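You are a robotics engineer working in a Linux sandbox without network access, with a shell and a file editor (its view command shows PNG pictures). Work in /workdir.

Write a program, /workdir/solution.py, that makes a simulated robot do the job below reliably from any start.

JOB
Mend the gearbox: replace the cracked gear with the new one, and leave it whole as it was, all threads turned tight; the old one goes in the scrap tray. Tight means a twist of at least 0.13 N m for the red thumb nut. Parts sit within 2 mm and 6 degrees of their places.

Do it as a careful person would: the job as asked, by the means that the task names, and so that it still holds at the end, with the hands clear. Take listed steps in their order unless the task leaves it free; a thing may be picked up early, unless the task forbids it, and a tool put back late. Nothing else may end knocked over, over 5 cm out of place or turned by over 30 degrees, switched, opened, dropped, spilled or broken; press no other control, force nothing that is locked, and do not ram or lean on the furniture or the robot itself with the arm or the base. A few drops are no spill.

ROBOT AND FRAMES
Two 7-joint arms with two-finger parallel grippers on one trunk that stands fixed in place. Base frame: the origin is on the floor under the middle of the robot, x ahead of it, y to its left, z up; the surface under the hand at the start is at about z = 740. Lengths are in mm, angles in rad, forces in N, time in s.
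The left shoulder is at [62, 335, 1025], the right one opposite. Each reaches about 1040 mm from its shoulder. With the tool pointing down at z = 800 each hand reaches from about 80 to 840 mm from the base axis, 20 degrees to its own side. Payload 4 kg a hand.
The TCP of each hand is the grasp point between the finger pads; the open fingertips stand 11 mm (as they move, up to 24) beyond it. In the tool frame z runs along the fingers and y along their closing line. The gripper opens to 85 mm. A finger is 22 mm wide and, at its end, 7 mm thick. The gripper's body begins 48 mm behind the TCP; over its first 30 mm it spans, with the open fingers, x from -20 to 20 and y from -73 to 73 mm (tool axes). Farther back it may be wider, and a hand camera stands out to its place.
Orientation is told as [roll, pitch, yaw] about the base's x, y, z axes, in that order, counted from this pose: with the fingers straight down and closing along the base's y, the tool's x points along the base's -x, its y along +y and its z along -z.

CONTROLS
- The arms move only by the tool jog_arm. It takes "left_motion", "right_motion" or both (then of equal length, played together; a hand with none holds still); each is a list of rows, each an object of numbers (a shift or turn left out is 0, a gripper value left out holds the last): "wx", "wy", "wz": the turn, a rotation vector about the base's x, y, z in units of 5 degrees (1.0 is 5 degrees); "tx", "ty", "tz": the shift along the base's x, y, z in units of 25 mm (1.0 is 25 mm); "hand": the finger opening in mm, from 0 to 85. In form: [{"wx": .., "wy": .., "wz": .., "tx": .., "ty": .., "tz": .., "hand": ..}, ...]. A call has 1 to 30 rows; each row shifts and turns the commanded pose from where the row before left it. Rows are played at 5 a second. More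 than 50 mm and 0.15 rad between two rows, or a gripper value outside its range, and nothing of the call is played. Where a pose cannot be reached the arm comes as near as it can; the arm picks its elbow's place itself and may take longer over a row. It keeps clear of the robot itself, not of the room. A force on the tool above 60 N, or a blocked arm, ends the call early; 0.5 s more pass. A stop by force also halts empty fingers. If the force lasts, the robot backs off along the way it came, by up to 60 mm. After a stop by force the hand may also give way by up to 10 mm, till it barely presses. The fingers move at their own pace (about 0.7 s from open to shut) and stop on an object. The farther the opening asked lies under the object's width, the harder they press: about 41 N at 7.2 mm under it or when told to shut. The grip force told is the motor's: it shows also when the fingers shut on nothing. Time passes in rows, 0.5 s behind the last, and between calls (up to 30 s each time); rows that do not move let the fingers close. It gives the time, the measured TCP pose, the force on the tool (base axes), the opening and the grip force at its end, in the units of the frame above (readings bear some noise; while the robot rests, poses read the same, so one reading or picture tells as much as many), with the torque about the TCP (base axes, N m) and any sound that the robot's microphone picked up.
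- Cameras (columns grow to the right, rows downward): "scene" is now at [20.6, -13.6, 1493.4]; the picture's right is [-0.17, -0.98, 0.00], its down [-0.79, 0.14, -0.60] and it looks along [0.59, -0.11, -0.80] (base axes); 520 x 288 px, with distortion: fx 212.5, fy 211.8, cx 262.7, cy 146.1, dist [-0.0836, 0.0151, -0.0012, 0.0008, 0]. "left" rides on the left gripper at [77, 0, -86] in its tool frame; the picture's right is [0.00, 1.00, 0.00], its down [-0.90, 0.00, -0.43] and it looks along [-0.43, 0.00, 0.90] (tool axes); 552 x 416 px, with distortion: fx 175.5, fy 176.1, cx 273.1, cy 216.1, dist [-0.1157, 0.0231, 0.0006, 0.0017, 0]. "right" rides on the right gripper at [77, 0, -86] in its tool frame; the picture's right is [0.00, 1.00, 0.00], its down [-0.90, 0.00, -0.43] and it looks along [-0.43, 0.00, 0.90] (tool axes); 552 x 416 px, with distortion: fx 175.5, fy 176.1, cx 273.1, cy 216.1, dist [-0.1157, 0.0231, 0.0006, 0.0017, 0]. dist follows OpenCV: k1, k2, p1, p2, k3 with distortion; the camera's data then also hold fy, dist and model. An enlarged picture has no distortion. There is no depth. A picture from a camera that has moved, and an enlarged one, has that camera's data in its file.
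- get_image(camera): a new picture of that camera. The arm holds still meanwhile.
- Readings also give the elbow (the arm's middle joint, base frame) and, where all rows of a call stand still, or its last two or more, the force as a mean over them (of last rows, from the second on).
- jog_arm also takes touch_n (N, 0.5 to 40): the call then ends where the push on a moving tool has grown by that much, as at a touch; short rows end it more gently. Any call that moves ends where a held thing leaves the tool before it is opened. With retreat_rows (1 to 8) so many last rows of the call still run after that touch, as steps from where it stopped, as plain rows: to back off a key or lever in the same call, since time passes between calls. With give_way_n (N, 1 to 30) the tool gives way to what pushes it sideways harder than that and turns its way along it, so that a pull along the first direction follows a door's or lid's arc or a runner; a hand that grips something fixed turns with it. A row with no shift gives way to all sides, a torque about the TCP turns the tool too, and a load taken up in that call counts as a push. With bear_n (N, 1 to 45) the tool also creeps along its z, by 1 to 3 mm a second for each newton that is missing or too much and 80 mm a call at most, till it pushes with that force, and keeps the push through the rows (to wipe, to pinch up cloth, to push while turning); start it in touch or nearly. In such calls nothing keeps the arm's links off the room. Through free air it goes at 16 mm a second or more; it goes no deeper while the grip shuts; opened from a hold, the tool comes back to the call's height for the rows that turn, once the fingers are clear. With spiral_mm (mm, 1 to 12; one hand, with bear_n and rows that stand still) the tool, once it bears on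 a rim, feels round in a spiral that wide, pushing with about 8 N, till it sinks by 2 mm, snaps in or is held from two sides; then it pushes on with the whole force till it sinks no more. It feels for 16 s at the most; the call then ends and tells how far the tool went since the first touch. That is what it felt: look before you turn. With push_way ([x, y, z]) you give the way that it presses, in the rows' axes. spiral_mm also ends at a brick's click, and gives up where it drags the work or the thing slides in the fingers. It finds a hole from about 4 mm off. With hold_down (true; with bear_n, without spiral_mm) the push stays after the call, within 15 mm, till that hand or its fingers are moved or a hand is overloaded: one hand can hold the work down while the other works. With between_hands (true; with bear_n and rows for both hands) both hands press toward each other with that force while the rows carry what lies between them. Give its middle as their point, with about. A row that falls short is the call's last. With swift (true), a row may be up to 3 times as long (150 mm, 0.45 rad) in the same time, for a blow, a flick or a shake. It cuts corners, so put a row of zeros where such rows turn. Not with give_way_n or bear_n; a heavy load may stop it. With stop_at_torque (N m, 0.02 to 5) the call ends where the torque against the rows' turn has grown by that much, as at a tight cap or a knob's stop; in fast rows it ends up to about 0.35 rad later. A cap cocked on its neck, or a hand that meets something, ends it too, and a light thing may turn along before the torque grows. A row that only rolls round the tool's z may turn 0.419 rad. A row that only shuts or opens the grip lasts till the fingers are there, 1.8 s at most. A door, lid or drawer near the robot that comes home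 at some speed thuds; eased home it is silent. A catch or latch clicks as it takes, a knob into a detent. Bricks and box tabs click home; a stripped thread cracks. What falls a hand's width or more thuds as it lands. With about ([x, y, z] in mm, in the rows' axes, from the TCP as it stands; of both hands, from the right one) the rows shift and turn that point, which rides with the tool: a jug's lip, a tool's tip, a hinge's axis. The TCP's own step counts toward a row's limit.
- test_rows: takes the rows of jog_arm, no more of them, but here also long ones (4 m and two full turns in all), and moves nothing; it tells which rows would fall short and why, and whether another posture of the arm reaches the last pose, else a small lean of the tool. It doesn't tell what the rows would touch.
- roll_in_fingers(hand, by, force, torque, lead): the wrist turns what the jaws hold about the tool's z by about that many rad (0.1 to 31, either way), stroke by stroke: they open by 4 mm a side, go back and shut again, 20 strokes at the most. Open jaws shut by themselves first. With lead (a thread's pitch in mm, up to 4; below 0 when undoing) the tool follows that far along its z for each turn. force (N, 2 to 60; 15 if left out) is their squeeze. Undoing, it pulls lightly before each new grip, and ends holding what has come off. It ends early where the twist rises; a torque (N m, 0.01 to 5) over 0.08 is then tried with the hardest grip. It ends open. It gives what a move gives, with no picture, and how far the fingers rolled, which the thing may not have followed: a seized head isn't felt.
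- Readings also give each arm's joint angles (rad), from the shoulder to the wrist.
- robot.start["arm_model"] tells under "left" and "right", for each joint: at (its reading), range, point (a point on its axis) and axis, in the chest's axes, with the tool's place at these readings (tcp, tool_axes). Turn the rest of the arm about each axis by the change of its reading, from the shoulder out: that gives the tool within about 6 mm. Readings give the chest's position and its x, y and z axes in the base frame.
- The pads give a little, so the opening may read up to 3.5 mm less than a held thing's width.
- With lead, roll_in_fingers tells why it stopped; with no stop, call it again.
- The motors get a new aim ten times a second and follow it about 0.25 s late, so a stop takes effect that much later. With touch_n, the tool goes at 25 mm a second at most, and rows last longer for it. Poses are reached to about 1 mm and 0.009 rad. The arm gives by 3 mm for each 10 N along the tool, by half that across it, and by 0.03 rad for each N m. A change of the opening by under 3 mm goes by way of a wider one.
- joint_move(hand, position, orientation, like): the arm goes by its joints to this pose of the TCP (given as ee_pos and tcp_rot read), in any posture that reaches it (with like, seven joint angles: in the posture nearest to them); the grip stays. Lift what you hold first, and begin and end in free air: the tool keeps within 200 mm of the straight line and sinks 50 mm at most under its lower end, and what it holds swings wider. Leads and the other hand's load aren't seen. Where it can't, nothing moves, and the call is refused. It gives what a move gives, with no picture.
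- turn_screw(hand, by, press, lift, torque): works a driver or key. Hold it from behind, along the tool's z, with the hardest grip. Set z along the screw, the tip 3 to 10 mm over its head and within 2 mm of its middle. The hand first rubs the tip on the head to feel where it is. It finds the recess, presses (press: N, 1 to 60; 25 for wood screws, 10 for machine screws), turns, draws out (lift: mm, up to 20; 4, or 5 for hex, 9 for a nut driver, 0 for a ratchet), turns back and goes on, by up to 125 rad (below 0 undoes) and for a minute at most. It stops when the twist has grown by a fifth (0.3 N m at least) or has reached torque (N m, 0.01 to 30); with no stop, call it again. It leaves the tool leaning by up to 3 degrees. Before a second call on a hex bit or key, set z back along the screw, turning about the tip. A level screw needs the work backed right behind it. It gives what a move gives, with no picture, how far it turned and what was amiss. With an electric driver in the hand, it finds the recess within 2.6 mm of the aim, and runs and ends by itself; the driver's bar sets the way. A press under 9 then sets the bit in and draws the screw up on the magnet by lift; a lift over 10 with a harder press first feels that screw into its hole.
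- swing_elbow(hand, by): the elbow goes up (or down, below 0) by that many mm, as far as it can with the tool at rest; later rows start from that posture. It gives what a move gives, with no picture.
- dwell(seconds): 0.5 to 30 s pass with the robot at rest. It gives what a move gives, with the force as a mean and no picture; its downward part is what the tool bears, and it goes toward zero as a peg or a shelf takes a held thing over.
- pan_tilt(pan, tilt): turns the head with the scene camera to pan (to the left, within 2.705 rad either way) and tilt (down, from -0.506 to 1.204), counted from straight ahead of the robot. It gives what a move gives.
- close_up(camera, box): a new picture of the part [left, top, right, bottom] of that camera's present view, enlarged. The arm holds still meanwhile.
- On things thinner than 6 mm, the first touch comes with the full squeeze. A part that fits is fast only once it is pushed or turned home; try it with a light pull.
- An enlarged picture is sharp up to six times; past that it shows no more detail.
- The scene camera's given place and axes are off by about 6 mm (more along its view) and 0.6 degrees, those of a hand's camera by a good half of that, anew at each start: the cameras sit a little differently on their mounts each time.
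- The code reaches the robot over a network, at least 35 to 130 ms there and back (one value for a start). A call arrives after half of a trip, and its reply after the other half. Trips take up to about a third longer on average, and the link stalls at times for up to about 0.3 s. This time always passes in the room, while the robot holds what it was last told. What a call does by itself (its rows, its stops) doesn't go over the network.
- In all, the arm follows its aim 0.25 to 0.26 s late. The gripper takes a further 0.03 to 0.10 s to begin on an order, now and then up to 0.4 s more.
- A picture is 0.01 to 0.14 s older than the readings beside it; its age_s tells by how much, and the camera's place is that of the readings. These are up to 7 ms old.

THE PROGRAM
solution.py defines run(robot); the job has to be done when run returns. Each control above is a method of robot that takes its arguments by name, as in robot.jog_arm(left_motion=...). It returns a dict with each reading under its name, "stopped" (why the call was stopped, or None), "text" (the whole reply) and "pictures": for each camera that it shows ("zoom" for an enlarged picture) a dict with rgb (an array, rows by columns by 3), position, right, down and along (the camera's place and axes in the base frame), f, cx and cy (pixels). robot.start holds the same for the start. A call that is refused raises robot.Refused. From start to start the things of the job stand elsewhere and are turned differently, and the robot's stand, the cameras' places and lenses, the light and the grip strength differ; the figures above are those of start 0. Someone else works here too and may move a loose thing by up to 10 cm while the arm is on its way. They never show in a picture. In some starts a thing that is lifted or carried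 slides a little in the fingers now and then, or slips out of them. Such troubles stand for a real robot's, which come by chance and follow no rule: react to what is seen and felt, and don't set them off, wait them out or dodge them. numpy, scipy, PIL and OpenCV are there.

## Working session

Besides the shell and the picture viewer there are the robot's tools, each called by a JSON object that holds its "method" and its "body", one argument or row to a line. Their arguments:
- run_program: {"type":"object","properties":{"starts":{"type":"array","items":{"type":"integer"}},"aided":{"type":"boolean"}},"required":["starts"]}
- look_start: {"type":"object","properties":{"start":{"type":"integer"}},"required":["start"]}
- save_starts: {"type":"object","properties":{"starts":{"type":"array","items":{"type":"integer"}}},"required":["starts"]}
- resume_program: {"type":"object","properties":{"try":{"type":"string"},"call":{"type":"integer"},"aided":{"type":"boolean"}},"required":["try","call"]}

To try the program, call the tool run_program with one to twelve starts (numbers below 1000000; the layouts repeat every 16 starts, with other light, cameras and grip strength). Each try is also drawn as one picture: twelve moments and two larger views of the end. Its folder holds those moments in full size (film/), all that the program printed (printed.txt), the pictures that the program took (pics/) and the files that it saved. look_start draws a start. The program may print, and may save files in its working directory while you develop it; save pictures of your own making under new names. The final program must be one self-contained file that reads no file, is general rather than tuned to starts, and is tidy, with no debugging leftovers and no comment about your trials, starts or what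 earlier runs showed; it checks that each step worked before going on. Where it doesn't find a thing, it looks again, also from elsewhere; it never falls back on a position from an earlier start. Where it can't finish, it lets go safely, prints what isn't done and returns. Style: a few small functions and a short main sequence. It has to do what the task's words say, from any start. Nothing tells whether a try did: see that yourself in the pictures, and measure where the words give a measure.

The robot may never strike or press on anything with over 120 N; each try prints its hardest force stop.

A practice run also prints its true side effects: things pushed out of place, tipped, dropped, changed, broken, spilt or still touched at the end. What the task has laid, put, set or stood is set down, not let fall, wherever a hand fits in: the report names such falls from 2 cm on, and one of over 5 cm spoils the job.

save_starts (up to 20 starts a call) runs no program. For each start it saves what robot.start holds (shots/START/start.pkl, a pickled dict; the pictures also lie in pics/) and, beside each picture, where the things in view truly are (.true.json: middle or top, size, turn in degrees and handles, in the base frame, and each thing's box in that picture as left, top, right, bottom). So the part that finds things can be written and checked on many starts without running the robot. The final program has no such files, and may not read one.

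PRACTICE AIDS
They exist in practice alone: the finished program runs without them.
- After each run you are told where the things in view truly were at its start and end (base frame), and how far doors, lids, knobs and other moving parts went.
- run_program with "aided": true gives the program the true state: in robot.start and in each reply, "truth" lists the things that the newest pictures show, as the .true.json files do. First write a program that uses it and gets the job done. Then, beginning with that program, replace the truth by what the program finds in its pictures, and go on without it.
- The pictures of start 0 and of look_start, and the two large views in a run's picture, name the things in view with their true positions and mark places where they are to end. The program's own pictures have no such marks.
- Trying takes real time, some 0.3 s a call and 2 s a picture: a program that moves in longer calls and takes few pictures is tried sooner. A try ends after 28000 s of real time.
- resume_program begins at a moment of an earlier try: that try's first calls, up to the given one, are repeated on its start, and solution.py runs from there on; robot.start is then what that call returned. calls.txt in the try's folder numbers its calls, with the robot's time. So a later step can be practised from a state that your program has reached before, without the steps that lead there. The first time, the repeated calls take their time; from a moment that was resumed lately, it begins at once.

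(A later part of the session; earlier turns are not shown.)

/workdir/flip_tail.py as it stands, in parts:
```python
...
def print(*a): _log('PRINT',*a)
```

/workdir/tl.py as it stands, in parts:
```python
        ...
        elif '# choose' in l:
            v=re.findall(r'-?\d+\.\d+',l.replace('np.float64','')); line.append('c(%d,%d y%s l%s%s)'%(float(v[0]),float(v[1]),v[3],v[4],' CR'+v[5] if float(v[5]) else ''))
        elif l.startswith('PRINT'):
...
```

{"method": "run_program", "body": {
  "starts": [0,1,2,3,4,5,6,7,8,9,11,12],
  "aided": true
}}

```text
start 0: the program ran to its end; ended at 2725 s after 3873 calls; force stops 0; side effects: none; picture: runs/029_start0/film.png
truly, at the start (base frame, mm): white gear middle [584.0, -26.0, 799.0], turned -90.0 degrees; new gear middle [476.0, -207.0, 749.0], turned 113.0 degrees; green gear middle [584.0, -103.0, 808.0], turned -90.0 degrees; bridge bar middle [584.0, -60.0, 826.0], turned -90.0 degrees; red thumb nut middle [584.0, 42.0, 836.0], turned -90.0 degrees; red thumb nut middle [584.0, -162.0, 836.0], turned -90.0 degrees; cracked gear middle [584.0, -64.0, 794.0], turned -90.0 degrees; scrap tray top [609.0, -295.0, 744.0], turned -94.0 degrees; scrap tray middle [609.0, -295.0, 754.0], turned -94.0 degrees; motor pinion middle [584.0, 12.0, 781.0], turned to 0.0 degrees (shut 0.0, open 360.0)
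truly, at the end (base frame, mm): white gear middle [584.0, -26.0, 799.0], turned -90.0 degrees; new gear middle [444.0, -61.0, 749.0], turned -124.0 degrees; green gear middle [424.0, -239.0, 753.0], turned -143.0 degrees; brass sleeve middle [444.0, 14.0, 749.0], turned 114.0 degrees; bridge bar middle [494.0, -223.0, 744.0], turned -90.0 degrees; red thumb nut middle [454.0, 105.0, 746.0], turned -77.0 degrees; red thumb nut middle [443.0, -165.0, 746.0], turned 149.0 degrees; cracked gear middle [584.0, -64.0, 794.0], turned -90.0 degrees; scrap tray top [609.0, -295.0, 744.0], turned -94.0 degrees; motor pinion middle [584.0, 12.0, 781.0], turned to 0.0 degrees (shut 0.0, open 360.0); black lead middle [442.0, 412.0, 743.0]; blue lead middle [442.0, 572.0, 743.0]; black plug middle [550.0, 457.0, 745.0], turned -90.0 degrees; black plug middle [550.0, 367.0, 745.0], turned -90.0 degrees; blue plug middle [550.0, 527.0, 745.0], turned -90.0 degrees; scrap tray middle [609.0, -295.0, 754.0], turned -94.0 degrees
truly, parts that move: motor pinion turns from 0 (shut) to 360 (open) degrees: 0 at the start, 0 to 0 on the way, 0 at the end

start 1: the program ran to its end; ended at 1790 s after 906 calls; force stops 0; side effects: none; picture: runs/029_start1/film.png
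truly, at the start (base frame, mm): white gear middle [484.0, -76.0, 799.0], turned -90.0 degrees; new gear middle [351.0, -194.0, 749.0], turned 71.0 degrees; green gear middle [484.0, -152.0, 808.0], turned -90.0 degrees; bridge bar middle [484.0, -110.0, 826.0], turned -90.0 degrees; red thumb nut middle [484.0, -8.0, 836.0], turned -90.0 degrees; red thumb nut middle [484.0, -212.0, 836.0], turned -90.0 degrees; cracked gear middle [484.0, -114.0, 794.0], turned -90.0 degrees; scrap tray top [433.0, -376.0, 744.0], turned -65.0 degrees; motor pinion middle [484.0, -38.0, 781.0], turned to 0.0 degrees (shut 0.0, open 360.0); scrap tray middle [433.0, -376.0, 754.0], turned -65.0 degrees; black plug middle [450.0, 317.0, 745.0], turned -90.0 degrees; gearbox leaflet middle [724.0, -53.0, 873.0], turned -70.0 degrees; black lead middle [341.0, 362.0, 743.0]
truly, at the end (base frame, mm): white gear middle [484.0, -76.0, 799.0], turned -90.0 degrees; new gear middle [343.0, -110.0, 749.0], turned -107.0 degrees; green gear middle [446.0, 80.0, 756.0], turned -77.0 degrees; brass sleeve middle [344.0, 26.0, 749.0], turned -90.0 degrees; bridge bar middle [283.0, 40.0, 744.0], turned -90.0 degrees; red thumb nut middle [383.0, 100.0, 746.0], turned -77.0 degrees; red thumb nut middle [343.0, -36.0, 746.0], turned 59.0 degrees; cracked gear middle [484.0, -114.0, 794.0], turned -90.0 degrees; scrap tray top [433.0, -376.0, 744.0], turned -65.0 degrees; motor pinion middle [484.0, -38.0, 781.0], turned to -1.1 degrees (shut 0.0, open 360.0); gearbox leaflet middle [724.0, -53.0, 873.0], turned -70.0 degrees; black plug middle [450.0, 407.0, 745.0], turned -90.0 degrees; black lead middle [341.0, 362.0, 743.0]; blue plug middle [450.0, 477.0, 745.0], turned -90.0 degrees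; blue lead middle [342.0, 522.0, 743.0]; black plug middle [450.0, 317.0, 745.0], turned -90.0 degrees
truly, parts that move: motor pinion turns from 0 (shut) to 360 (open) degrees: 0 at the start, -1.1 to 0 on the way, -1.1 at the end

start 2: the program ran to its end; ended at 340 s after 241 calls; force stops 13, the hardest at 65 N; side effects: none; picture: runs/029_start2/film.png
truly, at the start (base frame, mm): white gear middle [484.0, -26.0, 799.0], turned -90.0 degrees; new gear middle [363.0, -300.0, 749.0], turned 60.0 degrees; green gear middle [484.0, -103.0, 808.0], turned -90.0 degrees; bridge bar middle [484.0, -60.0, 826.0], turned -90.0 degrees; red thumb nut middle [484.0, 42.0, 836.0], turned -90.0 degrees; red thumb nut middle [484.0, -162.0, 836.0], turned -90.0 degrees; cracked gear middle [484.0, -64.0, 794.0], turned -90.0 degrees; scrap tray top [509.0, -295.0, 744.0], turned -94.0 degrees; scrap tray middle [509.0, -295.0, 754.0], turned -94.0 degrees; gearbox leaflet middle [638.0, 68.0, 873.0], turned -89.0 degrees; motor pinion middle [484.0, 12.0, 781.0], turned to 0.0 degrees (shut 0.0, open 360.0)
truly, at the end (base frame, mm): white gear middle [484.0, -26.0, 799.0], turned -65.0 degrees; new gear middle [315.0, 14.0, 749.0], turned 103.0 degrees; green gear middle [484.0, -103.0, 808.0], turned -85.0 degrees; bridge bar middle [484.0, -60.0, 826.0], turned -90.0 degrees; red thumb nut middle [484.0, 42.0, 836.0], turned -89.0 degrees; red thumb nut middle [484.0, -162.0, 836.0], turned -89.0 degrees; cracked gear middle [484.0, -64.0, 794.0], turned -103.0 degrees; scrap tray top [509.0, -295.0, 744.0], turned -94.0 degrees; motor pinion middle [484.0, 12.0, 781.0], turned to -57.4 degrees (shut 0.0, open 360.0); gearbox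 leaflet middle [666.0, 59.0, 873.0], turned -83.0 degrees; black lead middle [342.0, 412.0, 743.0]; black plug middle [450.0, 457.0, 745.0], turned -90.0 degrees; black plug middle [450.0, 367.0, 745.0], turned -90.0 degrees; scrap tray middle [509.0, -295.0, 754.0], turned -94.0 degrees; blue plug middle [450.0, 527.0, 745.0], turned -90.0 degrees; motor stand middle [599.0, 447.0, 806.0], turned -90.0 degrees
truly, parts that move: motor pinion turns from 0 (shut) to 360 (open) degrees: 0 at the start, -57.4 to 0 on the way, -57.4 at the end

start 3: the program ran to its end; ended at 889 s after 7473 calls; force stops 0; side effects: none; picture: runs/029_start3/film.png
truly, at the start (base frame, mm): white gear middle [484.0, -26.0, 799.0], turned -90.0 degrees; new gear middle [408.0, -56.0, 749.0], turned -11.0 degrees; green gear middle [484.0, -103.0, 808.0], turned -90.0 degrees; bridge bar middle [484.0, -60.0, 826.0], turned -90.0 degrees; red thumb nut middle [484.0, 42.0, 836.0], turned -90.0 degrees; red thumb nut middle [484.0, -162.0, 836.0], turned -90.0 degrees; cracked gear middle [484.0, -64.0, 794.0], turned -90.0 degrees; scrap tray top [323.0, -337.0, 744.0], turned -56.0 degrees; motor pinion middle [484.0, 12.0, 781.0], turned to 0.0 degrees (shut 0.0, open 360.0); scrap tray middle [323.0, -337.0, 754.0], turned -56.0 degrees; gearbox leaflet middle [765.0, -173.0, 873.0], turned -87.0 degrees
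truly, at the end (base frame, mm): white gear middle [484.0, -26.0, 799.0], turned -90.0 degrees; new gear middle [424.0, -44.0, 749.0], turned -7.0 degrees; green gear middle [484.0, -103.0, 808.0], turned -90.0 degrees; bridge bar middle [484.0, -60.0, 826.0], turned -90.0 degrees; red thumb nut middle [484.0, 42.0, 836.0], turned -90.0 degrees; red thumb nut middle [484.0, -162.0, 836.0], turned -90.0 degrees; cracked gear middle [484.0, -64.0, 794.0], turned -90.0 degrees; scrap tray top [323.0, -337.0, 744.0], turned -56.0 degrees; motor pinion middle [484.0, 12.0, 781.0], turned to 0.0 degrees (shut 0.0, open 360.0); black lead middle [342.0, 412.0, 743.0]; black plug middle [450.0, 457.0, 745.0], turned -90.0 degrees; black plug middle [450.0, 367.0, 745.0], turned -90.0 degrees; blue plug middle [450.0, 527.0, 745.0], turned -90.0 degrees; motor stand middle [599.0, 447.0, 806.0], turned -90.0 degrees; blue lead middle [342.0, 572.0, 743.0]; gearbox leaflet middle [765.0, -173.0, 873.0], turned -87.0 degrees
truly, parts that move: motor pinion turns from 0 (shut) to 360 (open) degrees: 0 at the start, 0 to 0 on the way, 0 at the end

start 4: the program ran to its end; ended at 2456 s after 8120 calls; force stops 0; side effects: none; picture: runs/029_start4/film.png
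truly, at the start (base frame, mm): white gear middle [484.0, -76.0, 799.0], turned -90.0 degrees; new gear middle [285.0, -353.0, 749.0], turned -80.0 degrees; green gear middle [484.0, -153.0, 808.0], turned -90.0 degrees; bridge bar middle [484.0, -110.0, 826.0], turned -90.0 degrees; red thumb nut middle [484.0, -8.0, 836.0], turned -90.0 degrees; red thumb nut middle [484.0, -212.0, 836.0], turned -90.0 degrees; cracked gear middle [484.0, -114.0, 794.0], turned -90.0 degrees; scrap tray top [359.0, -188.0, 744.0], turned -53.0 degrees; motor pinion middle [484.0, -38.0, 781.0], turned to 0.0 degrees (shut 0.0, open 360.0); scrap tray middle [359.0, -188.0, 754.0], turned -53.0 degrees; gearbox leaflet middle [665.0, -182.0, 873.0], turned -88.0 degrees
truly, at the end (base frame, mm): white gear middle [484.0, -76.0, 799.0], turned -90.0 degrees; new gear middle [345.0, -50.0, 749.0], turned 1.0 degrees; green gear middle [330.0, 147.0, 753.0], turned -105.0 degrees; brass sleeve middle [345.0, 70.0, 749.0], turned -90.0 degrees; bridge bar middle [275.0, -5.0, 744.0], turned -90.0 degrees; red thumb nut middle [385.0, 101.0, 746.0], turned -78.0 degrees; red thumb nut middle [344.0, 25.0, 746.0], turned 57.0 degrees; cracked gear middle [484.0, -114.0, 794.0], turned -90.0 degrees; scrap tray top [359.0, -188.0, 744.0], turned -53.0 degrees; motor pinion middle [484.0, -38.0, 781.0], turned to 0.0 degrees (shut 0.0, open 360.0); scrap tray middle [359.0, -188.0, 754.0], turned -53.0 degrees; gearbox leaflet middle [665.0, -182.0, 873.0], turned -88.0 degrees; black plug middle [450.0, 407.0, 745.0], turned -90.0 degrees; black lead middle [342.0, 362.0, 743.0]; blue plug middle [450.0, 477.0, 745.0], turned -90.0 degrees; blue lead middle [342.0, 522.0, 743.0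]
truly, parts that move: motor pinion turns from 0 (shut) to 360 (open) degrees: 0 at the start, 0 to 0 on the way, 0 at the end

start 5: the program ran to its end; ended at 764 s after 755 calls; force stops 0; side effects: none; picture: runs/029_start5/film.png
truly, at the start (base frame, mm): white gear middle [584.0, -26.0, 799.0], turned -90.0 degrees; new gear middle [460.0, -314.0, 749.0], turned 75.0 degrees; green gear middle [584.0, -102.0, 808.0], turned -90.0 degrees; bridge bar middle [584.0, -60.0, 826.0], turned -90.0 degrees; red thumb nut middle [584.0, 42.0, 836.0], turned -90.0 degrees; red thumb nut middle [584.0, -162.0, 836.0], turned -90.0 degrees; cracked gear middle [584.0, -64.0, 794.0], turned -90.0 degrees; scrap tray top [584.0, -267.0, 744.0], turned -165.0 degrees; scrap tray middle [584.0, -267.0, 754.0], turned -165.0 degrees; motor pinion middle [584.0, 12.0, 781.0], turned to 0.0 degrees (shut 0.0, open 360.0)
truly, at the end (base frame, mm): white gear middle [584.0, -26.0, 799.0], turned -90.0 degrees; new gear middle [537.0, -66.0, 749.0], turned 28.0 degrees; green gear middle [584.0, -102.0, 808.0], turned -90.0 degrees; bridge bar middle [584.0, -60.0, 826.0], turned -90.0 degrees; red thumb nut middle [584.0, 42.0, 836.0], turned -90.0 degrees; red thumb nut middle [584.0, -162.0, 836.0], turned -90.0 degrees; cracked gear middle [584.0, -64.0, 794.0], turned -90.0 degrees; scrap tray top [584.0, -267.0, 744.0], turned -165.0 degrees; motor pinion middle [584.0, 12.0, 781.0], turned to 0.0 degrees (shut 0.0, open 360.0); black lead middle [441.0, 412.0, 743.0]; scrap tray middle [584.0, -267.0, 754.0], turned -165.0 degrees; blue lead middle [442.0, 572.0, 743.0]; black plug middle [550.0, 457.0, 745.0], turned -90.0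 degrees; black plug middle [550.0, 367.0, 745.0], turned -90.0 degrees; blue plug middle [550.0, 527.0, 745.0], turned -90.0 degrees
truly, parts that move: motor pinion turns from 0 (shut) to 360 (open) degrees: 0 at the start, 0 to 0 on the way, 0 at the end

start 6: the program ran to its end; ended at 1514 s after 7567 calls; force stops 0; side effects: none; picture: runs/029_start6/film.png
truly, at the start (base frame, mm): white gear middle [534.0, -26.0, 799.0], turned -90.0 degrees; new gear middle [506.0, -279.0, 749.0], turned 77.0 degrees; green gear middle [534.0, -102.0, 808.0], turned -90.0 degrees; bridge bar middle [534.0, -60.0, 826.0], turned -90.0 degrees; red thumb nut middle [534.0, 42.0, 836.0], turned -90.0 degrees; red thumb nut middle [534.0, -162.0, 836.0], turned -90.0 degrees; cracked gear middle [534.0, -64.0, 794.0], turned -90.0 degrees; scrap tray top [385.0, -234.0, 744.0], turned -7.0 degrees; scrap tray middle [385.0, -234.0, 754.0], turned -7.0 degrees; motor pinion middle [534.0, 12.0, 781.0], turned to 0.0 degrees (shut 0.0, open 360.0); black plug middle [500.0, 367.0, 745.0], turned -90.0 degrees
truly, at the end (base frame, mm): white gear middle [534.0, -26.0, 799.0], turned -90.0 degrees; new gear middle [407.0, -58.0, 749.0], turned 166.0 degrees; green gear middle [534.0, -102.0, 808.0], turned -90.0 degrees; bridge bar middle [534.0, -60.0, 826.0], turned -90.0 degrees; red thumb nut middle [534.0, 42.0, 836.0], turned -90.0 degrees; red thumb nut middle [534.0, -162.0, 836.0], turned -90.0 degrees; cracked gear middle [534.0, -64.0, 794.0], turned -90.0 degrees; scrap tray top [385.0, -234.0, 744.0], turned -7.0 degrees; motor pinion middle [534.0, 12.0, 781.0], turned to 0.0 degrees (shut 0.0, open 360.0); scrap tray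 middle [385.0, -234.0, 754.0], turned -7.0 degrees; black lead middle [391.0, 412.0, 743.0]; black plug middle [500.0, 457.0, 745.0], turned -90.0 degrees; black plug middle [500.0, 367.0, 745.0], turned -90.0 degrees; blue lead middle [392.0, 572.0, 743.0]; blue plug middle [500.0, 527.0, 745.0], turned -90.0 degrees; motor stand middle [649.0, 447.0, 806.0], turned -90.0 degrees
truly, parts that move: motor pinion turns from 0 (shut) to 360 (open) degrees: 0 at the start, 0 to 0 on the way, 0 at the end

start 7: the program ran to its end; ended at 1965 s after 6273 calls; force stops 0; side effects: none; picture: runs/029_start7/film.png
truly, at the start (base frame, mm): white gear middle [484.0, -26.0, 799.0], turned -90.0 degrees; new gear middle [442.0, -345.0, 749.0], turned -67.0 degrees; green gear middle [484.0, -102.0, 808.0], turned -90.0 degrees; bridge bar middle [484.0, -60.0, 826.0], turned -90.0 degrees; red thumb nut middle [484.0, 42.0, 836.0], turned -90.0 degrees; red thumb nut middle [484.0, -162.0, 836.0], turned -90.0 degrees; cracked gear middle [484.0, -64.0, 794.0], turned -90.0 degrees; scrap tray top [379.0, -123.0, 744.0], turned -160.0 degrees; motor pinion middle [484.0, 12.0, 781.0], turned to 0.0 degrees (shut 0.0, open 360.0); gearbox leaflet middle [702.0, 42.0, 873.0], turned -91.0 degrees; scrap tray middle [379.0, -123.0, 754.0], turned -160.0 degrees; black plug middle [450.0, 367.0, 745.0], turned -90.0 degrees
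truly, at the end (base frame, mm): white gear middle [484.0, -26.0, 799.0], turned -90.0 degrees; new gear middle [344.0, -16.0, 749.0], turned -126.0 degrees; green gear middle [341.0, 88.0, 756.0], turned 128.0 degrees; brass sleeve middle [353.0, 121.0, 750.0], turned -68.0 degrees; bridge bar middle [273.0, 45.0, 744.0], turned -90.0 degrees; red thumb nut middle [339.0, 61.0, 746.0], turned -86.0 degrees; red thumb nut middle [393.0, -239.0, 746.0], turned 13.0 degrees; cracked gear middle [484.0, -64.0, 794.0], turned -90.0 degrees; scrap tray top [379.0, -123.0, 744.0], turned -160.0 degrees; motor pinion middle [484.0, 12.0, 781.0], turned to 0.0 degrees (shut 0.0, open 360.0); scrap tray middle [379.0, -123.0, 754.0], turned -160.0 degrees; gearbox leaflet middle [702.0, 42.0, 873.0], turned -91.0 degrees; black lead middle [341.0, 412.0, 743.0]; black plug middle [450.0, 457.0, 745.0], turned -90.0 degrees; black plug middle [450.0, 367.0, 745.0], turned -90.0 degrees; blue plug middle [450.0, 527.0, 745.0], turned -90.0 degrees
truly, parts that move: motor pinion turns from 0 (shut) to 360 (open) degrees: 0 at the start, 0 to 0 on the way, 0 at the end

start 8: the program ran to its end; ended at 1997 s after 2322 calls; force stops 0; side effects: none; picture: runs/029_start8/film.png
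truly, at the start (base frame, mm): white gear middle [434.0, -76.0, 799.0], turned -90.0 degrees; new gear middle [370.0, -380.0, 749.0], turned -151.0 degrees; green gear middle [434.0, -153.0, 808.0], turned -90.0 degrees; bridge bar middle [434.0, -110.0, 826.0], turned -90.0 degrees; red thumb nut middle [434.0, -8.0, 836.0], turned -90.0 degrees; red thumb nut middle [434.0, -212.0, 836.0], turned -90.0 degrees; cracked gear middle [434.0, -114.0, 794.0], turned -90.0 degrees; scrap tray top [291.0, -192.0, 744.0], turned -117.0 degrees; motor pinion middle [434.0, -38.0, 781.0], turned to 0.0 degrees (shut 0.0, open 360.0); gearbox leaflet middle [725.0, -153.0, 873.0], turned -95.0 degrees; scrap tray middle [291.0, -192.0, 754.0], turned -117.0 degrees; motor stand middle [549.0, 397.0, 806.0], turned -90.0 degrees; black plug middle [400.0, 317.0, 745.0], turned -90.0 degrees
truly, at the end (base frame, mm): white gear middle [434.0, -76.0, 799.0], turned -90.0 degrees; new gear middle [295.0, -50.0, 749.0], turned 77.0 degrees; green gear middle [279.0, 28.0, 765.0], turned 71.0 degrees; bridge bar middle [225.0, 10.0, 744.0], turned -90.0 degrees; red thumb nut middle [335.0, 102.0, 746.0], turned -78.0 degrees; red thumb nut middle [290.0, 26.0, 746.0], turned 137.0 degrees; cracked gear middle [434.0, -114.0, 794.0], turned -90.0 degrees; scrap tray top [291.0, -192.0, 744.0], turned -117.0 degrees; motor pinion middle [434.0, -38.0, 781.0], turned to 0.0 degrees (shut 0.0, open 360.0); scrap tray middle [291.0, -192.0, 754.0], turned -117.0 degrees; black plug middle [400.0, 407.0, 745.0], turned -90.0 degrees; motor stand middle [549.0, 397.0, 806.0], turned -90.0 degrees; blue plug middle [400.0, 477.0, 745.0], turned -90.0 degrees; gearbox leaflet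 middle [725.0, -153.0, 873.0], turned -95.0 degrees; black plug middle [400.0, 317.0, 745.0], turned -90.0 degrees; black lead middle [292.0, 362.0, 743.0]
truly, parts that move: motor pinion turns from 0 (shut) to 360 (open) degrees: 0 at the start, 0 to 0 on the way, 0 at the end

start 9: the program ran to its end; ended at 2331 s after 1153 calls; force stops 0; side effects: none; picture: runs/029_start9/film.png
truly, at the start (base frame, mm): white gear middle [484.0, -26.0, 799.0], turned -90.0 degrees; new gear middle [313.0, -275.0, 749.0], turned 164.0 degrees; green gear middle [484.0, -103.0, 808.0], turned -90.0 degrees; bridge bar middle [484.0, -60.0, 826.0], turned -90.0 degrees; red thumb nut middle [484.0, 42.0, 836.0], turned -90.0 degrees; red thumb nut middle [484.0, -162.0, 836.0], turned -90.0 degrees; cracked gear middle [484.0, -64.0, 794.0], turned -90.0 degrees; scrap tray top [483.0, -282.0, 744.0], turned -85.0 degrees; scrap tray middle [483.0, -282.0, 754.0], turned -85.0 degrees; motor pinion middle [484.0, 12.0, 781.0], turned to 0.0 degrees (shut 0.0, open 360.0); gearbox leaflet middle [707.0, -141.0, 873.0], turned -80.0 degrees
truly, at the end (base frame, mm): white gear middle [484.0, -26.0, 799.0], turned -90.0 degrees; new gear middle [346.0, -60.0, 749.0], turned 6.0 degrees; green gear middle [394.0, -181.0, 753.0], turned -2.0 degrees; brass sleeve middle [344.0, 105.0, 749.0], turned 177.0 degrees; bridge bar middle [395.0, 105.0, 744.0], turned -90.0 degrees; red thumb nut middle [344.0, 44.0, 746.0], turned -78.0 degrees; red thumb nut middle [344.0, -135.0, 746.0], turned 12.0 degrees; cracked gear middle [484.0, -64.0, 794.0], turned -90.0 degrees; scrap tray top [483.0, -282.0, 744.0], turned -85.0 degrees; motor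 pinion middle [484.0, 12.0, 781.0], turned to 0.0 degrees (shut 0.0, open 360.0); gearbox leaflet middle [707.0, -141.0, 873.0], turned -80.0 degrees; black lead middle [342.0, 412.0, 743.0]; black plug middle [450.0, 457.0, 745.0], turned -90.0 degrees; scrap tray middle [483.0, -282.0, 754.0], turned -85.0 degrees; black plug middle [450.0, 367.0, 745.0], turned -90.0 degrees; blue plug middle [450.0, 527.0, 745.0], turned -90.0 degrees
truly, parts that move: motor pinion turns from 0 (shut) to 360 (open) degrees: 0 at the start, 0 to 0 on the way, 0 at the end

start 11: the program ran to its end; ended at 1878 s after 984 calls; force stops 0; side effects: none; picture: runs/029_start11/film.png
truly, at the start (base frame, mm): white gear middle [434.0, -26.0, 799.0], turned -90.0 degrees; new gear middle [273.0, -76.0, 749.0], turned -135.0 degrees; green gear middle [434.0, -103.0, 808.0], turned -90.0 degrees; bridge bar middle [434.0, -60.0, 826.0], turned -90.0 degrees; red thumb nut middle [434.0, 42.0, 836.0], turned -90.0 degrees; red thumb nut middle [434.0, -162.0, 836.0], turned -90.0 degrees; cracked gear middle [434.0, -64.0, 794.0], turned -90.0 degrees; scrap tray top [383.0, -305.0, 744.0], turned 44.0 degrees; gearbox leaflet middle [634.0, 22.0, 873.0], turned -91.0 degrees; scrap tray middle [383.0, -305.0, 754.0], turned 44.0 degrees; motor pinion middle [434.0, 12.0, 781.0], turned to 0.0 degrees (shut 0.0, open 360.0); black plug middle [400.0, 367.0, 745.0], turned -90.0 degrees; motor stand middle [549.0, 447.0, 806.0], turned -90.0 degrees
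truly, at the end (base frame, mm): white gear middle [434.0, -26.0, 799.0], turned -90.0 degrees; new gear middle [293.0, -14.0, 749.0], turned -136.0 degrees; green gear middle [311.0, 82.0, 756.0], turned -88.0 degrees; brass sleeve middle [324.0, 135.0, 749.0], turned -90.0 degrees; bridge bar middle [223.0, -32.0, 744.0], turned -90.0 degrees; red thumb nut middle [282.0, 96.0, 746.0], turned -89.0 degrees; red thumb nut middle [314.0, -88.0, 746.0], turned 103.0 degrees; cracked gear middle [434.0, -64.0, 794.0], turned -90.0 degrees; scrap tray top [383.0, -305.0, 744.0], turned 44.0 degrees; motor pinion middle [434.0, 12.0, 781.0], turned to -0.5 degrees (shut 0.0, open 360.0); gearbox leaflet middle [634.0, 22.0, 873.0], turned -91.0 degrees; black plug middle [400.0, 457.0, 745.0], turned -90.0 degrees; black plug middle [400.0, 367.0, 745.0], turned -90.0 degrees; motor stand middle [549.0, 447.0, 806.0], turned -90.0 degrees; black lead middle [292.0, 412.0, 743.0]; blue plug middle [400.0, 527.0, 745.0], turned -90.0 degrees
truly, parts that move: motor pinion turns from 0 (shut) to 360 (open) degrees: 0 at the start, -0.5 to 0 on the way, -0.5 at the end

start 12: the program ran to its end; ended at 1276 s after 902 calls; force stops 0; side effects: drive nut1 on the floor; picture: runs/029_start12/film.png
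truly, at the start (base frame, mm): white gear middle [584.0, -26.0, 799.0], turned -90.0 degrees; new gear middle [491.0, -319.0, 749.0], turned -99.0 degrees; green gear middle [584.0, -102.0, 808.0], turned -90.0 degrees; bridge bar middle [584.0, -60.0, 826.0], turned -90.0 degrees; red thumb nut middle [584.0, 42.0, 836.0], turned -90.0 degrees; red thumb nut middle [584.0, -162.0, 836.0], turned -90.0 degrees; cracked gear middle [584.0, -64.0, 794.0], turned -90.0 degrees; scrap tray top [442.0, -113.0, 744.0], turned 30.0 degrees; motor pinion middle [584.0, 12.0, 781.0], turned to 0.0 degrees (shut 0.0, open 360.0); black plug middle [550.0, 367.0, 745.0], turned -90.0 degrees; black lead middle [441.0, 412.0, 743.0]; scrap tray middle [442.0, -113.0, 754.0], turned 30.0 degrees; gearbox leaflet middle [819.0, -17.0, 873.0], turned -99.0 degrees; black plug middle [550.0, 457.0, 745.0], turned -90.0 degrees; motor stand middle [699.0, 447.0, 806.0], turned -90.0 degrees
truly, at the end (base frame, mm): white gear middle [584.0, -26.0, 799.0], turned -90.0 degrees; new gear middle [442.0, 32.0, 749.0], turned 58.0 degrees; green gear middle [584.0, -102.0, 808.0], turned -90.0 degrees; bridge bar middle [584.0, -60.0, 826.0], turned -90.0 degrees; red thumb nut middle [584.0, 42.0, 836.0], turned -90.0 degrees; red thumb nut middle [222.0, 160.0, 9.0], turned 88.0 degrees; cracked gear middle [584.0, -64.0, 794.0], turned -90.0 degrees; scrap tray top [442.0, -113.0, 744.0], turned 30.0 degrees; scrap tray middle [442.0, -113.0, 754.0], turned 30.0 degrees; motor pinion middle [584.0, 12.0, 781.0], turned to 0.0 degrees (shut 0.0, open 360.0); black lead middle [441.0, 412.0, 743.0]; black plug middle [550.0, 457.0, 745.0], turned -90.0 degrees; blue lead middle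 [442.0, 572.0, 743.0]; black plug middle [550.0, 367.0, 745.0], turned -90.0 degrees; blue plug middle [550.0, 527.0, 745.0], turned -90.0 degrees
truly, parts that move: motor pinion turns from 0 (shut) to 360 (open) degrees: 0 at the start, 0 to 0 on the way, 0 at the end
```

```bash
cd /workdir; cat > pr.py <<'E'
import sys,glob,re,itertools
for f in sorted(glob.glob('runs/%s_*/log.txt'%sys.argv[1]),key=lambda s:int(re.search(r'start(\d+)',s)[1])):
    L=[];lean=0;mn=0;flip=0
    for l in open(f):
        if l.startswith('PRINT'):
            s=l[6:].strip()
            for a,b in (('the fingers missed the','miss'),('needs a fresh grip','fresh'),('the arm finds no way with the','noway'),('slipped out of the fingers','slip'),('something is in the way of the','inway'),('the way to the','blocked'),(' is blocked',''),('is not in sight','unseen'),('the ',''),('thumb ',''),(' gear','')): s=s.replace(a,b)
            L.append(s)
        elif l.startswith('INJECT'): L.append('INJ')
        lean+='leant' in l
        m=re.search(r'j6 (\S+) el \[[^,]*, ([^,]*)',l)
        if m and 'posture' not in l: mn=min(mn,int(m[2])); flip+=float(m[1])<0
    print(f[5:-8],'leant',lean,'elbow',mn,'flip',flip,':','; '.join(k+(' x%d'%n if n>1 else '') for k,g in itertools.groupby(L) for n in [len(list(g))]))
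E
python3 pr.py 029
```

```text
029_start0 leant 0 elbow -360 flip 0 : noway new x4; new slip; TIPPED; miss new; new fresh; RIGHTED; noway new x4; new slip; noway new x4; new slip; noway new x4; new slip; TIPPED; miss new; new fresh; RIGHTED; TIPPED nut; nut fresh x2; nut is upside down; nut fresh x3; RIGHTED nut; TIPPED green; green fresh; miss green x2; green fresh; RIGHTED; TIPPED green; green fresh x2; RIGHTED; TIPPED sleeve; sleeve fresh x2; RIGHTED; TIPPED green; green fresh x2; RIGHTED
029_start1 leant 0 elbow -396 flip 25 : not tipped yet; TIPPED; miss new; new fresh; RIGHTED; not tipped yet; TIPPED; miss new; new fresh; RIGHTED; TIPPED nut; nut fresh; nut is upside down; nut fresh x2; RIGHTED nut; not tipped yet; inway green; green slip; miss green x10; Stopped miss green
029_start2 leant 0 elbow -368 flip 0 : TIPPED; new unseen; new slip x11; Stopped new slip
029_start3 leant 0 elbow -326 flip 0 : noway new x4; new slip; noway new x4; new slip; noway new x4; new slip; noway new x4; new slip; noway new x4; new slip; noway new x4; new slip; noway new x4; new slip; noway new x4; new slip; noway new x4; new slip; noway new x4; new slip; noway new x4; new slip; noway new x4; new slip; Stopped noway new
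029_start4 leant 0 elbow -407 flip 62 : TIPPED; miss new; new fresh; RIGHTED; not tipped yet; TIPPED; miss new; new fresh; RIGHTED; TIPPED nut; nut fresh x2; nut is upside down; nut fresh x3; RIGHTED nut; noway green x4; green slip; noway green x4; green slip; noway green x4; green slip; noway green x4; green slip; noway green x4; green slip; noway green x4; green slip; noway green x4; green slip; noway green x4; green slip; noway green x4; green slip; noway green x4; green slip; noway green x4; green slip; noway green x4; green slip; Stopped noway green
029_start5 leant 0 elbow -340 flip 0 : TIPPED; miss new; new fresh; RIGHTED; noway new; new slip; miss new x11; Stopped miss new
029_start6 leant 0 elbow -361 flip 17 : TIPPED; miss new; new fresh; RIGHTED; noway new x4; new slip; noway new x4; new slip; noway new x4; new slip; noway new x4; new slip; noway new x4; new slip; noway new x4; new slip; noway new x4; new slip; noway new x4; new slip; noway new x4; new slip; noway new x4; new slip; noway new x4; new slip; noway new x4; new slip; Stopped noway new
029_start7 leant 0 elbow -383 flip 0 : TIPPED; miss new; new fresh; RIGHTED; TIPPED; miss new; new fresh; RIGHTED; TIPPED nut; nut fresh x2; nut is upside down; nut fresh x3; RIGHTED nut; TIPPED green; green fresh; noway green x3; green fresh; noway green x3; green fresh; noway green x3; green fresh; noway green x3; green fresh; noway green x3; green fresh; noway green x3; green fresh; noway green x3; green fresh; noway green x3; green fresh; noway green x3; green fresh; noway green x3; green fresh; noway green x3; green fresh; noway green x3; Stopped green fresh
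029_start8 leant 0 elbow -411 flip 24 : not tipped yet; TIPPED; miss new; new fresh; RIGHTED; not tipped yet; TIPPED; miss new; new fresh; RIGHTED; TIPPED nut; nut fresh x2; nut is upside down; nut fresh x3; RIGHTED nut; TIPPED green; green fresh; noway green x3; green fresh; noway green x3; green fresh; noway green x3; miss green; green fresh; noway green x3; green slip; green fresh x2; green unseen; miss green; green unseen; miss green; green unseen; Stopped green unseen
029_start9 leant 0 elbow -387 flip 24 : TIPPED; miss new; new fresh; RIGHTED; not tipped yet; TIPPED; miss new; new fresh; RIGHTED; not tipped yet; TIPPED nut; nut fresh x2; nut is upside down; nut fresh x3; RIGHTED nut; not tipped yet; TIPPED green; green fresh x2; RIGHTED; not tipped yet; TIPPED green; green fresh; miss green; green fresh; RIGHTED; TIPPED sleeve; sleeve fresh x2; RIGHTED; not tipped yet; TIPPED green; green fresh x2; RIGHTED
029_start11 leant 0 elbow -389 flip 37 : not tipped yet; miss new; not tipped yet; TIPPED; miss new; new fresh; RIGHTED; TIPPED; miss new; new fresh; RIGHTED; not tipped yet; TIPPED nut; nut fresh x2; nut is upside down; nut fresh x3; RIGHTED nut; inway green; green slip; miss green x11; Stopped miss green
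029_start12 leant 0 elbow -347 flip 0 : TIPPED; miss new x2; new fresh; miss new; new fresh; RIGHTED; new slip; TIPPED; miss new; new fresh; RIGHTED; TIPPED nut; nut fresh x2; nut is upside down; nut fresh x2; nut slip; nut unseen; miss nut; nut unseen; miss nut; nut unseen; miss nut; nut unseen; Stopped nut unseen
```

```bash
cd /workdir; for s in 0 3 4 6 7 8; do echo == $s; grep TEST runs/029_start$s/log.txt | cut -d' ' -f3- | sed 's/[0-9.]\+/N/g' | sort | uniq -c | sort -rn | head -3; done; grep -E "PRINT|# choose" runs/029_start3/log.txt | head -8;  grep -E "PRINT|# choose" runs/029_start0/log.txt | sed 's/np.float64//g' | head -40; grep TEST runs/029_start3/log.txt | sed -n 2,12p
```

```text
== 0
   2129 right hand would fall short: row N, N, N (row N: the arm would meet the robot's body; short by N mm and
    303 right hand would fall short: row N, N, N (row N: the arm would meet the robot's body; short by N mm an
    280 right hand would fall short: row N, N (row N: the arm would meet the robot's body; short by N mm and N
== 3
   5159 right hand would fall short: row N, N, N (row N: the arm would meet the robot's body; short by N mm and
   1832 right hand would fall short: row N, N, N (row N: the arm would meet the robot's body; short by N mm an
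     94 right hand would fall short: row N, N (row N: the arm would meet the robot's body; short by N mm and N
== 4
   3843 right hand would fall short: row N, N, N (row N: joint N at its end (N is at the shoulder); short by N mm a
   2564 right hand would fall short: row N, N, N (row N: the arm would meet the other arm; short by N mm and N 
    464 right hand would fall short: row N, N, N (row N: the arm would meet the robot's body; short by N mm and N
== 6
   6278 right hand would fall short: row N, N, N (row N: the arm would meet the robot's body; short by N mm and
    832 right hand would fall short: row N, N, N (row N: the arm would meet the robot's body; short by N mm an
     64 right hand would fall short: row N, N (row N: the arm would meet the robot's body; short by N mm and N
== 7
   2097 right hand would fall short: row N, N, N (row N: the arm would meet the other arm; short by N mm and N 
   1653 right hand would fall short: row N, N, N (row N: joint N at its end (N is at the shoulder); short by N mm a
   1038 right hand would fall short: row N, N, N (row N: the arm would meet the other arm; short by N mm and N
== 8
    399 right hand would fall short: row N, N, N (row N: the arm would meet the other arm; short by N mm and N 
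    327 right hand would fall short: row N, N, N (row N: joint N at its end (N is at the shoulder); short by N mm a
    252 right hand would fall short: row N, N, N (row N: joint N, N at its end (N is at the shoulder); short by N
  # choose ('new gear', [4.0, 75.0, 0.0], [-0.01, -0.54], 'crowd', np.float64(0.0))
PRINT the arm finds no way with the new gear
PRINT the arm finds no way with the new gear
PRINT the arm finds no way with the new gear
PRINT the arm finds no way with the new gear
PRINT the new gear slipped out of the fingers
  # choose ('new gear', [5.0, 75.0, 0.0], [0.03, -0.54], 'crowd', np.float64(0.0))
PRINT the arm finds no way with the new gear
  # choose ('new gear', [-147.0, 109.0, 0.0], [0.13, -0.54], 'crowd', (0.0))
PRINT the arm finds no way with the new gear
PRINT the arm finds no way with the new gear
PRINT the arm finds no way with the new gear
PRINT the arm finds no way with the new gear
PRINT the new gear slipped out of the fingers
  # choose ('new gear', [-147.0, 108.0, 0.0], [0.1, -0.54], 'crowd', (0.0))
  # choose ('new gear', [60.0, 90.0, 0.0], [2.4, 1.4], 'crowd', (0.0))
PRINT TIPPED
  # choose ('new gear', [85.0, 88.0, 0.0], [1.57, 0.0], 'crowd', (0.0))
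PRINT the fingers missed the new gear
  # choose ('new gear', [86.0, 93.0, 0.0], [1.19, -0.6], 'crowd', (0.0))
PRINT the new gear needs a fresh grip
  # choose ('new gear', [60.0, 140.0, 0.0], [2.7, 1.4], 'crowd', (0.0))
  # choose ('new gear', [72.0, 168.0, 0.0], [1.58, 0.0], 'crowd', (0.0))
  # choose ('new gear', [0.0, 140.0, 0.0], [1.59, 0.0], 'crowd', (0.0))
PRINT RIGHTED
  # choose ('new gear', [1.0, 141.0, 0.0], [0.0, -0.6], 'crowd', (0.0))
PRINT the arm finds no way with the new gear
PRINT the arm finds no way with the new gear
PRINT the arm finds no way with the new gear
PRINT the arm finds no way with the new gear
PRINT the new gear slipped out of the fingers
  # choose ('new gear', [1.0, 139.0, 0.0], [0.1, -0.6], 'crowd', (0.0))
PRINT the arm finds no way with the new gear
PRINT the arm finds no way with the new gear
PRINT the arm finds no way with the new gear
PRINT the arm finds no way with the new gear
PRINT the new gear slipped out of the fingers
  # choose ('new gear', [0.0, 138.0, 0.0], [0.1, -0.6], 'crowd', (0.0))
PRINT the arm finds no way with the new gear
PRINT the arm finds no way with the new gear
PRINT the arm finds no way with the new gear
PRINT the arm finds no way with the new gear
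PRINT the new gear slipped out of the fingers
  # choose ('new gear', [-0.0, 136.0, 0.0], [0.03, -0.6], 'crowd', (0.0))
  # choose ('new gear', [60.0, 90.0, 0.0], [2.4, 1.4], 'crowd', (0.0))
PRINT TIPPED
  # choose ('new gear', [73.0, 114.0, 0.0], [1.57, 0.0], 'crowd', (0.0))
PRINT the fingers missed the new gear
38 TEST every row is in reach
49 TEST right hand would fall short: row 11, 12, 13 (row 11: the arm would meet the robot's body; short by 79.0 mm and
50 TEST right hand would fall short: row 12, 13, 14 (row 12: the arm would meet the robot's body; short by 88.0 mm and
51 TEST right hand would fall short: row 12, 13, 14 (row 12: the arm would meet the robot's body; short by 92.0 mm and
52 TEST right hand would fall short: row 11, 12, 13 (row 11: the arm would meet the robot's body; short by 83.0 mm and
53 TEST right hand would fall short: row 12, 13, 14 (row 12: the arm would meet the robot's body; short by 96.0 mm and
54 TEST right hand would fall short: row 11, 12, 13 (row 11: the arm would meet the robot's body; short by 77.0 mm and
55 TEST right hand would fall short: row 12, 13, 14 (row 12: the arm would meet the robot's body; short by 101.0 mm an
56 TEST right hand would fall short: row 12, 13, 14 (row 12: the arm would meet the robot's body; short by 81.0 mm and
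57 TEST right hand would fall short: row 11, 12, 13 (row 11: the arm would meet the robot's body; short by 82.0 mm and
58 TEST right hand would fall short: row 11, 12, 13 (row 11: the arm would meet the robot's body; short by 76.0 mm and
```

```bash
cd /workdir; for s in 1 4 6 8 9 11; do echo == $s; awk '/# choose/{c=$0} /j6 /{split($0,a,"j6 "); v=a[2]+0; if((v<0)!=(p<0)){print c; print substr($0,1,175)}; p=v}' runs/029_start$s/log.txt | sed 's/np.float64//g; s/F \[.*Mz//' | cut -c1-170 | head -12; done
```

```text
== 1
  # choose ('new gear', [128.0, 132.0, 0.0], [1.67, -0.6], 'crowd', (0.0))
102 _flip>again>take>grasp>lower>go 185.5 [351.7, 7.0, 767.9] [0.002, -0.6, 1.665]  0.0 w 68.6 0.1 j7 -1.494 j6 -0.024 el [394, -348, 1280] 
  # choose ('new gear', [120.0, 140.0, 0.0], [2.7, 1.4], 'crowd', (0.0))
111 _flip>free_hand>park>set_down>carry>rise>go 196.4 [352.5, 5.9, 889.7] [0.0, -0.6, 1.665]  0.01 w 55.3 39.8 j7 -1.648 j6 0.349 el [280, -356, 1379] 
  # choose ('new gear', [120.0, 139.0, 0.0], [1.57, -0.6], 'crowd', (0.0))
171 _flip>tip>grasp>lower>go 310.7 [343.5, -20.5, 796.8] [-0.001, -0.602, 1.571]  0.01 w 40.8 0.0 j7 -1.023 j6 -0.12 el [379, -393, 1295] 
  # choose ('new gear', [120.0, 140.0, 0.0], [2.7, 1.4], 'crowd', (0.0))
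182 _flip>tip>park>set_down>carry>rise>go 324.8 [343.6, -5.4, 889.3] [-0.002, -0.602, 1.573]  0.01 w 26.8 39.8 j7 -1.253 j6 0.358 el [242, -323, 1406] 
  # choose ('new gear', [145.0, 155.0, 0.0], [1.57, -0.6], 'crowd', (0.0))
212 _flip>again>take>grasp>lower>go 385.8 [328.2, 4.2, 798.4] [0.002, -0.599, 1.571]  0.03 w 68.3 0.0 j7 -1.707 j6 -0.113 el [367, -348, 1310] 
  # choose ('new gear', [120.0, 140.0, 0.0], [2.7, 1.4], 'crowd', (0.0))
221 _flip>free_hand>park>set_down>carry>rise>go 398.0 [328.4, 24.3, 889.3] [0.002, -0.599, 1.571]  -0.01 w 55.6 39.3 j7 -1.773 j6 0.208 el [271, -340, 1
== 4
  # choose ('new gear', [133.0, 153.0, 0.0], [1.57, -0.54], 'crowd', (0.0))
76 _flip>again>take>grasp>lower>go 132.2 [333.0, -2.8, 798.0] [0.002, -0.539, 1.569]  -0.01 w 68.1 0.0 j7 -1.66 j6 -0.04 el [349, -327, 1332] 
  # choose ('new gear', [120.0, 140.0, 0.0], [2.7, 1.4], 'crowd', (0.0))
87 _flip>free_hand>park>set_down>carry>rise>go 145.7 [331.3, 12.7, 890.4] [0.002, -0.545, 1.572]  0.01 w 55.7 45.9 j7 -1.778 j6 0.291 el [249, -326, 1402
  # choose ('new gear', [128.0, 161.0, 0.0], [1.72, -0.54], 'crowd', (0.0))
187 _flip>again>take>grasp>lower>go 330.1 [323.4, 7.4, 768.6] [0.0, -0.543, 1.724]  0.0 w 68.5 0.2 j7 -1.541 j6 -0.009 el [377, -316, 1301] 
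  # choose ('new gear', [120.0, 140.0, 0.0], [2.7, 1.4], 'crowd', (0.0))
196 _flip>free_hand>park>set_down>carry>rise>go 340.8 [324.8, 8.8, 889.3] [0.006, -0.545, 1.728]  0.03 w 55.6 45.6 j7 -1.684 j6 0.396 el [263, -332, 1395]
  # choose ('green gear', [255.0, 151.0, 0.0], [1.57, -0.6], 'crowd', (0.0))
697 _flip>tip>grasp>lower>go 1458.0 [333.0, 113.4, 805.5] [0.003, -0.604, 1.573]  -0.02 w 33.6 0.0 j7 -1.199 j6 -0.065 el [359, -248, 1313] 
  # choose ('green gear', [255.0, 151.0, 0.0], [1.57, -0.6], 'crowd', (0.0))
1305 _flip>free_hand>rise>go 1524.8 [333.1, 134.7, 891.3] [0.004, -0.606, 1.572]  -0.01 w 27.6 0.0 j7 -1.506 j6 0.365 el [229, -210, 1388] 
== 6
  # choose ('new gear', [-220.0, 27.0, 0.0], [0.0, -0.54], 'crowd', (0.0))
39 _flip>tip>grasp>go 67.3 [477.3, -278.4, 890.4] [-0.002, -0.534, 0.004]  0.04 w 41.4 0.1 j7 -2.337 j6 -0.024 el [164, -290, 1429] 
  # choose ('new gear', [60.0, 140.0, 0.0], [2.4, 1.4], 'crowd', (0.0))
50 _flip>tip>park>set_down>carry>rise>go 88.4 [494.2, -280.4, 888.9] [-0.005, 0.002, 0.0]  -0.01 w 26.7 36.4 j7 -2.69 j6 1.033 el [252, -165, 1361] 
  # choose ('new gear', [88.0, 153.0, 0.0], [1.57, -0.6], 'crowd', (0.0))
80 _flip>again>take>grasp>lower>go 149.6 [379.9, 18.6, 767.2] [-0.004, -0.601, 1.569]  -0.03 w 68.3 0.2 j7 -1.204 j6 -0.07 el [399, -341, 1274] 
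  # choose ('new gear', [60.0, 140.0, 0.0], [2.4, 1.4], 'crowd', (0.0))
88 _flip>free_hand>park>set_down>carry>rise>go 161.7 [380.1, 15.9, 889.3] [0.004, -0.593, 1.571]  -0.02 w 55.7 37.0 j7 -1.454 j6 0.4 el [264, -315, 1395]
== 8
  # choose ('new gear', [125.0, 150.0, 0.0], [1.65, -0.54], 'crowd', (0.0))
93 _flip>again>take>grasp>lower>go 169.7 [287.5, -10.9, 798.4] [0.002, -0.536, 1.653]  -0.02 w 67.8 0.1 j7 -1.635 j6 -0.098 el [350, -329, 1330] 
  # choose ('new gear', [120.0, 140.0, 0.0], [2.7, 1.4], 'crowd', (0.0))
103 _flip>free_hand>park>set_down>carry>rise>go 183.0 [285.5, 4.3, 889.2] [0.003, -0.546, 1.651]  0.05 w 55.2 38.2 j7 -1.73 j6 0.255 el [242, -334, 1405] 
  # choose ('new gear', [119.0, 160.0, 0.0], [1.57, -0.54], 'crowd', (0.0))
200 _flip>again>take>grasp>lower>go 363.2 [272.5, -18.0, 797.7] [0.005, -0.544, 1.569]  -0.06 w 68.5 0.0 j7 -1.761 j6 -0.241 el [354, -328, 1327] 
  # choose ('new gear', [120.0, 140.0, 0.0], [2.7, 1.4], 'crowd', (0.0))
206 _flip>free_hand>park>set_down>carry>rise>go 372.2 [273.5, -1.2, 890.5] [0.0, -0.545, 1.571]  -0.01 w 55.3 38.0 j7 -1.808 j6 0.173 el [226, -336, 1413
  # choose ('thumb nut', [136.0, 140.0, 0.0], [1.64, -0.42], 'crowd', (0.0))
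306 _flip>tip>grasp>lower>go 590.8 [295.3, 18.7, 770.0] [-0.002, -0.423, 1.648]  0.0 w 33.1 0.1 j7 -1.674 j6 -0.031 el [327, -240, 1334] 
  # choose ('thumb nut', [135.0, 140.0, 0.0], [2.7, 1.15], 'crowd', (0.0))
315 _flip>tip>park>set_down>carry>rise>go 601.4 [295.2, 18.6, 892.6] [0.0, -0.417, 1.644]  -0.02 w 19.3 38.6 j7 -1.831 j6 0.447 el [189, -268, 1421] 
== 9
  # choose ('new gear', [63.0, 164.0, 0.0], [1.65, -0.6], 'crowd', (0.0))
78 _flip>again>take>grasp>lower>go 136.5 [321.5, -28.3, 796.7] [0.0, -0.604, 1.649]  -0.01 w 67.9 0.0 j7 -1.408 j6 -0.056 el [367, -387, 1305] 
  # choose ('new gear', [60.0, 140.0, 0.0], [2.7, 1.4], 'crowd', (0.0))
84 _flip>free_hand>park>set_down>carry>rise>go 146.7 [321.9, -8.6, 890.8] [0.0, -0.597, 1.655]  0.02 w 55.7 49.7 j7 -1.56 j6 0.3 el [260, -361, 1394] 
  # choose ('new gear', [78.0, 175.0, 0.0], [1.74, -0.6], 'crowd', (0.0))
181 _flip>again>take>grasp>lower>go 333.0 [310.3, 7.8, 767.2] [-0.003, -0.598, 1.733]  0.01 w 68.0 0.0 j7 -1.436 j6 -0.096 el [397, -342, 1276] 
  # choose ('new gear', [60.0, 140.0, 0.0], [2.7, 1.4], 'crowd', (0.0))
190 _flip>free_hand>park>set_down>carry>rise>go 345.2 [310.6, 6.2, 889.3] [0.002, -0.604, 1.736]  0.03 w 55.8 49.3 j7 -1.585 j6 0.325 el [272, -357, 1386]
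  # choose ('green gear', [138.0, 197.0, 0.0], [1.68, -0.6], 'crowd', (0.0))
910 _flip>again>take>grasp>lower>go 1881.3 [289.6, 46.9, 804.2] [0.007, -0.602, 1.679]  -0.02 w 68.1 0.0 j7 -1.799 j6 -0.087 el [363, -300, 1320] 
  # choose ('green gear', [60.0, 190.0, 0.0], [2.7, 1.4], 'crowd', (0.0))
925 _flip>free_hand>park>set_down>carry>rise>go 1894.2 [288.4, 65.6, 890.5] [-0.002, -0.597, 1.682]  0.02 w 55.6 49.5 j7 -1.852 j6 0.208 el [272, -303, 13
== 11
  # choose ('new gear', [74.0, 164.0, 0.0], [1.57, -0.6], 'crowd', (0.0))
147 _flip>again>take>grasp>lower>go 255.5 [269.4, -15.5, 795.9] [0.0, -0.601, 1.571]  0.0 w 68.3 0.0 j7 -1.637 j6 -0.358 el [381, -354, 1294] 
  # choose ('new gear', [60.0, 140.0, 0.0], [2.7, 1.4], 'crowd', (0.0))
157 _flip>free_hand>park>set_down>carry>rise>go 269.0 [269.8, 4.9, 890.2] [-0.002, -0.601, 1.573]  -0.02 w 55.5 43.6 j7 -1.686 j6 0.079 el [249, -353, 139
  # choose ('thumb nut', [121.0, 139.0, 0.0], [1.57, -0.42], 'crowd', (0.0))
364 _flip>tip>grasp>lower>go 670.0 [294.8, 52.7, 768.7] [-0.005, -0.417, 1.574]  0.01 w 32.2 0.1 j7 -1.178 j6 -0.099 el [325, -213, 1330] 
  # choose ('thumb nut', [120.0, 140.0, 0.0], [2.7, 1.15], 'crowd', (0.0))
369 _flip>tip>park>set_down>carry>rise>go 677.9 [295.1, 54.0, 890.4] [0.003, -0.422, 1.571]  0.0 w 19.4 43.6 j7 -1.712 j6 0.496 el [154, -210, 1417] 
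  # choose ('thumb nut', [121.0, 141.0, 0.0], [1.57, -0.42], 'crowd', (0.0))
458 _flip>put_on:thumb>take>grasp>lower>go 853.4 [291.4, 54.2, 768.5] [0.002, -0.419, 1.569]  -0.01 w 33.3 0.2 j7 -2.019 j6 -0.04 el [307, -198, 1340] 
  # choose ('thumb nut', [120.0, 140.0, 0.0], [2.7, 1.15], 'crowd', (0.0))
466 _flip>free_hand>park>set_down>carry>rise>go 864.7 [293.3, 53.1, 890.9] [0.002, -0.419, 1.569]  0.02 w 19.4 43.8 j7 -2.149 j6 0.379 el [203, -254, 1412
```

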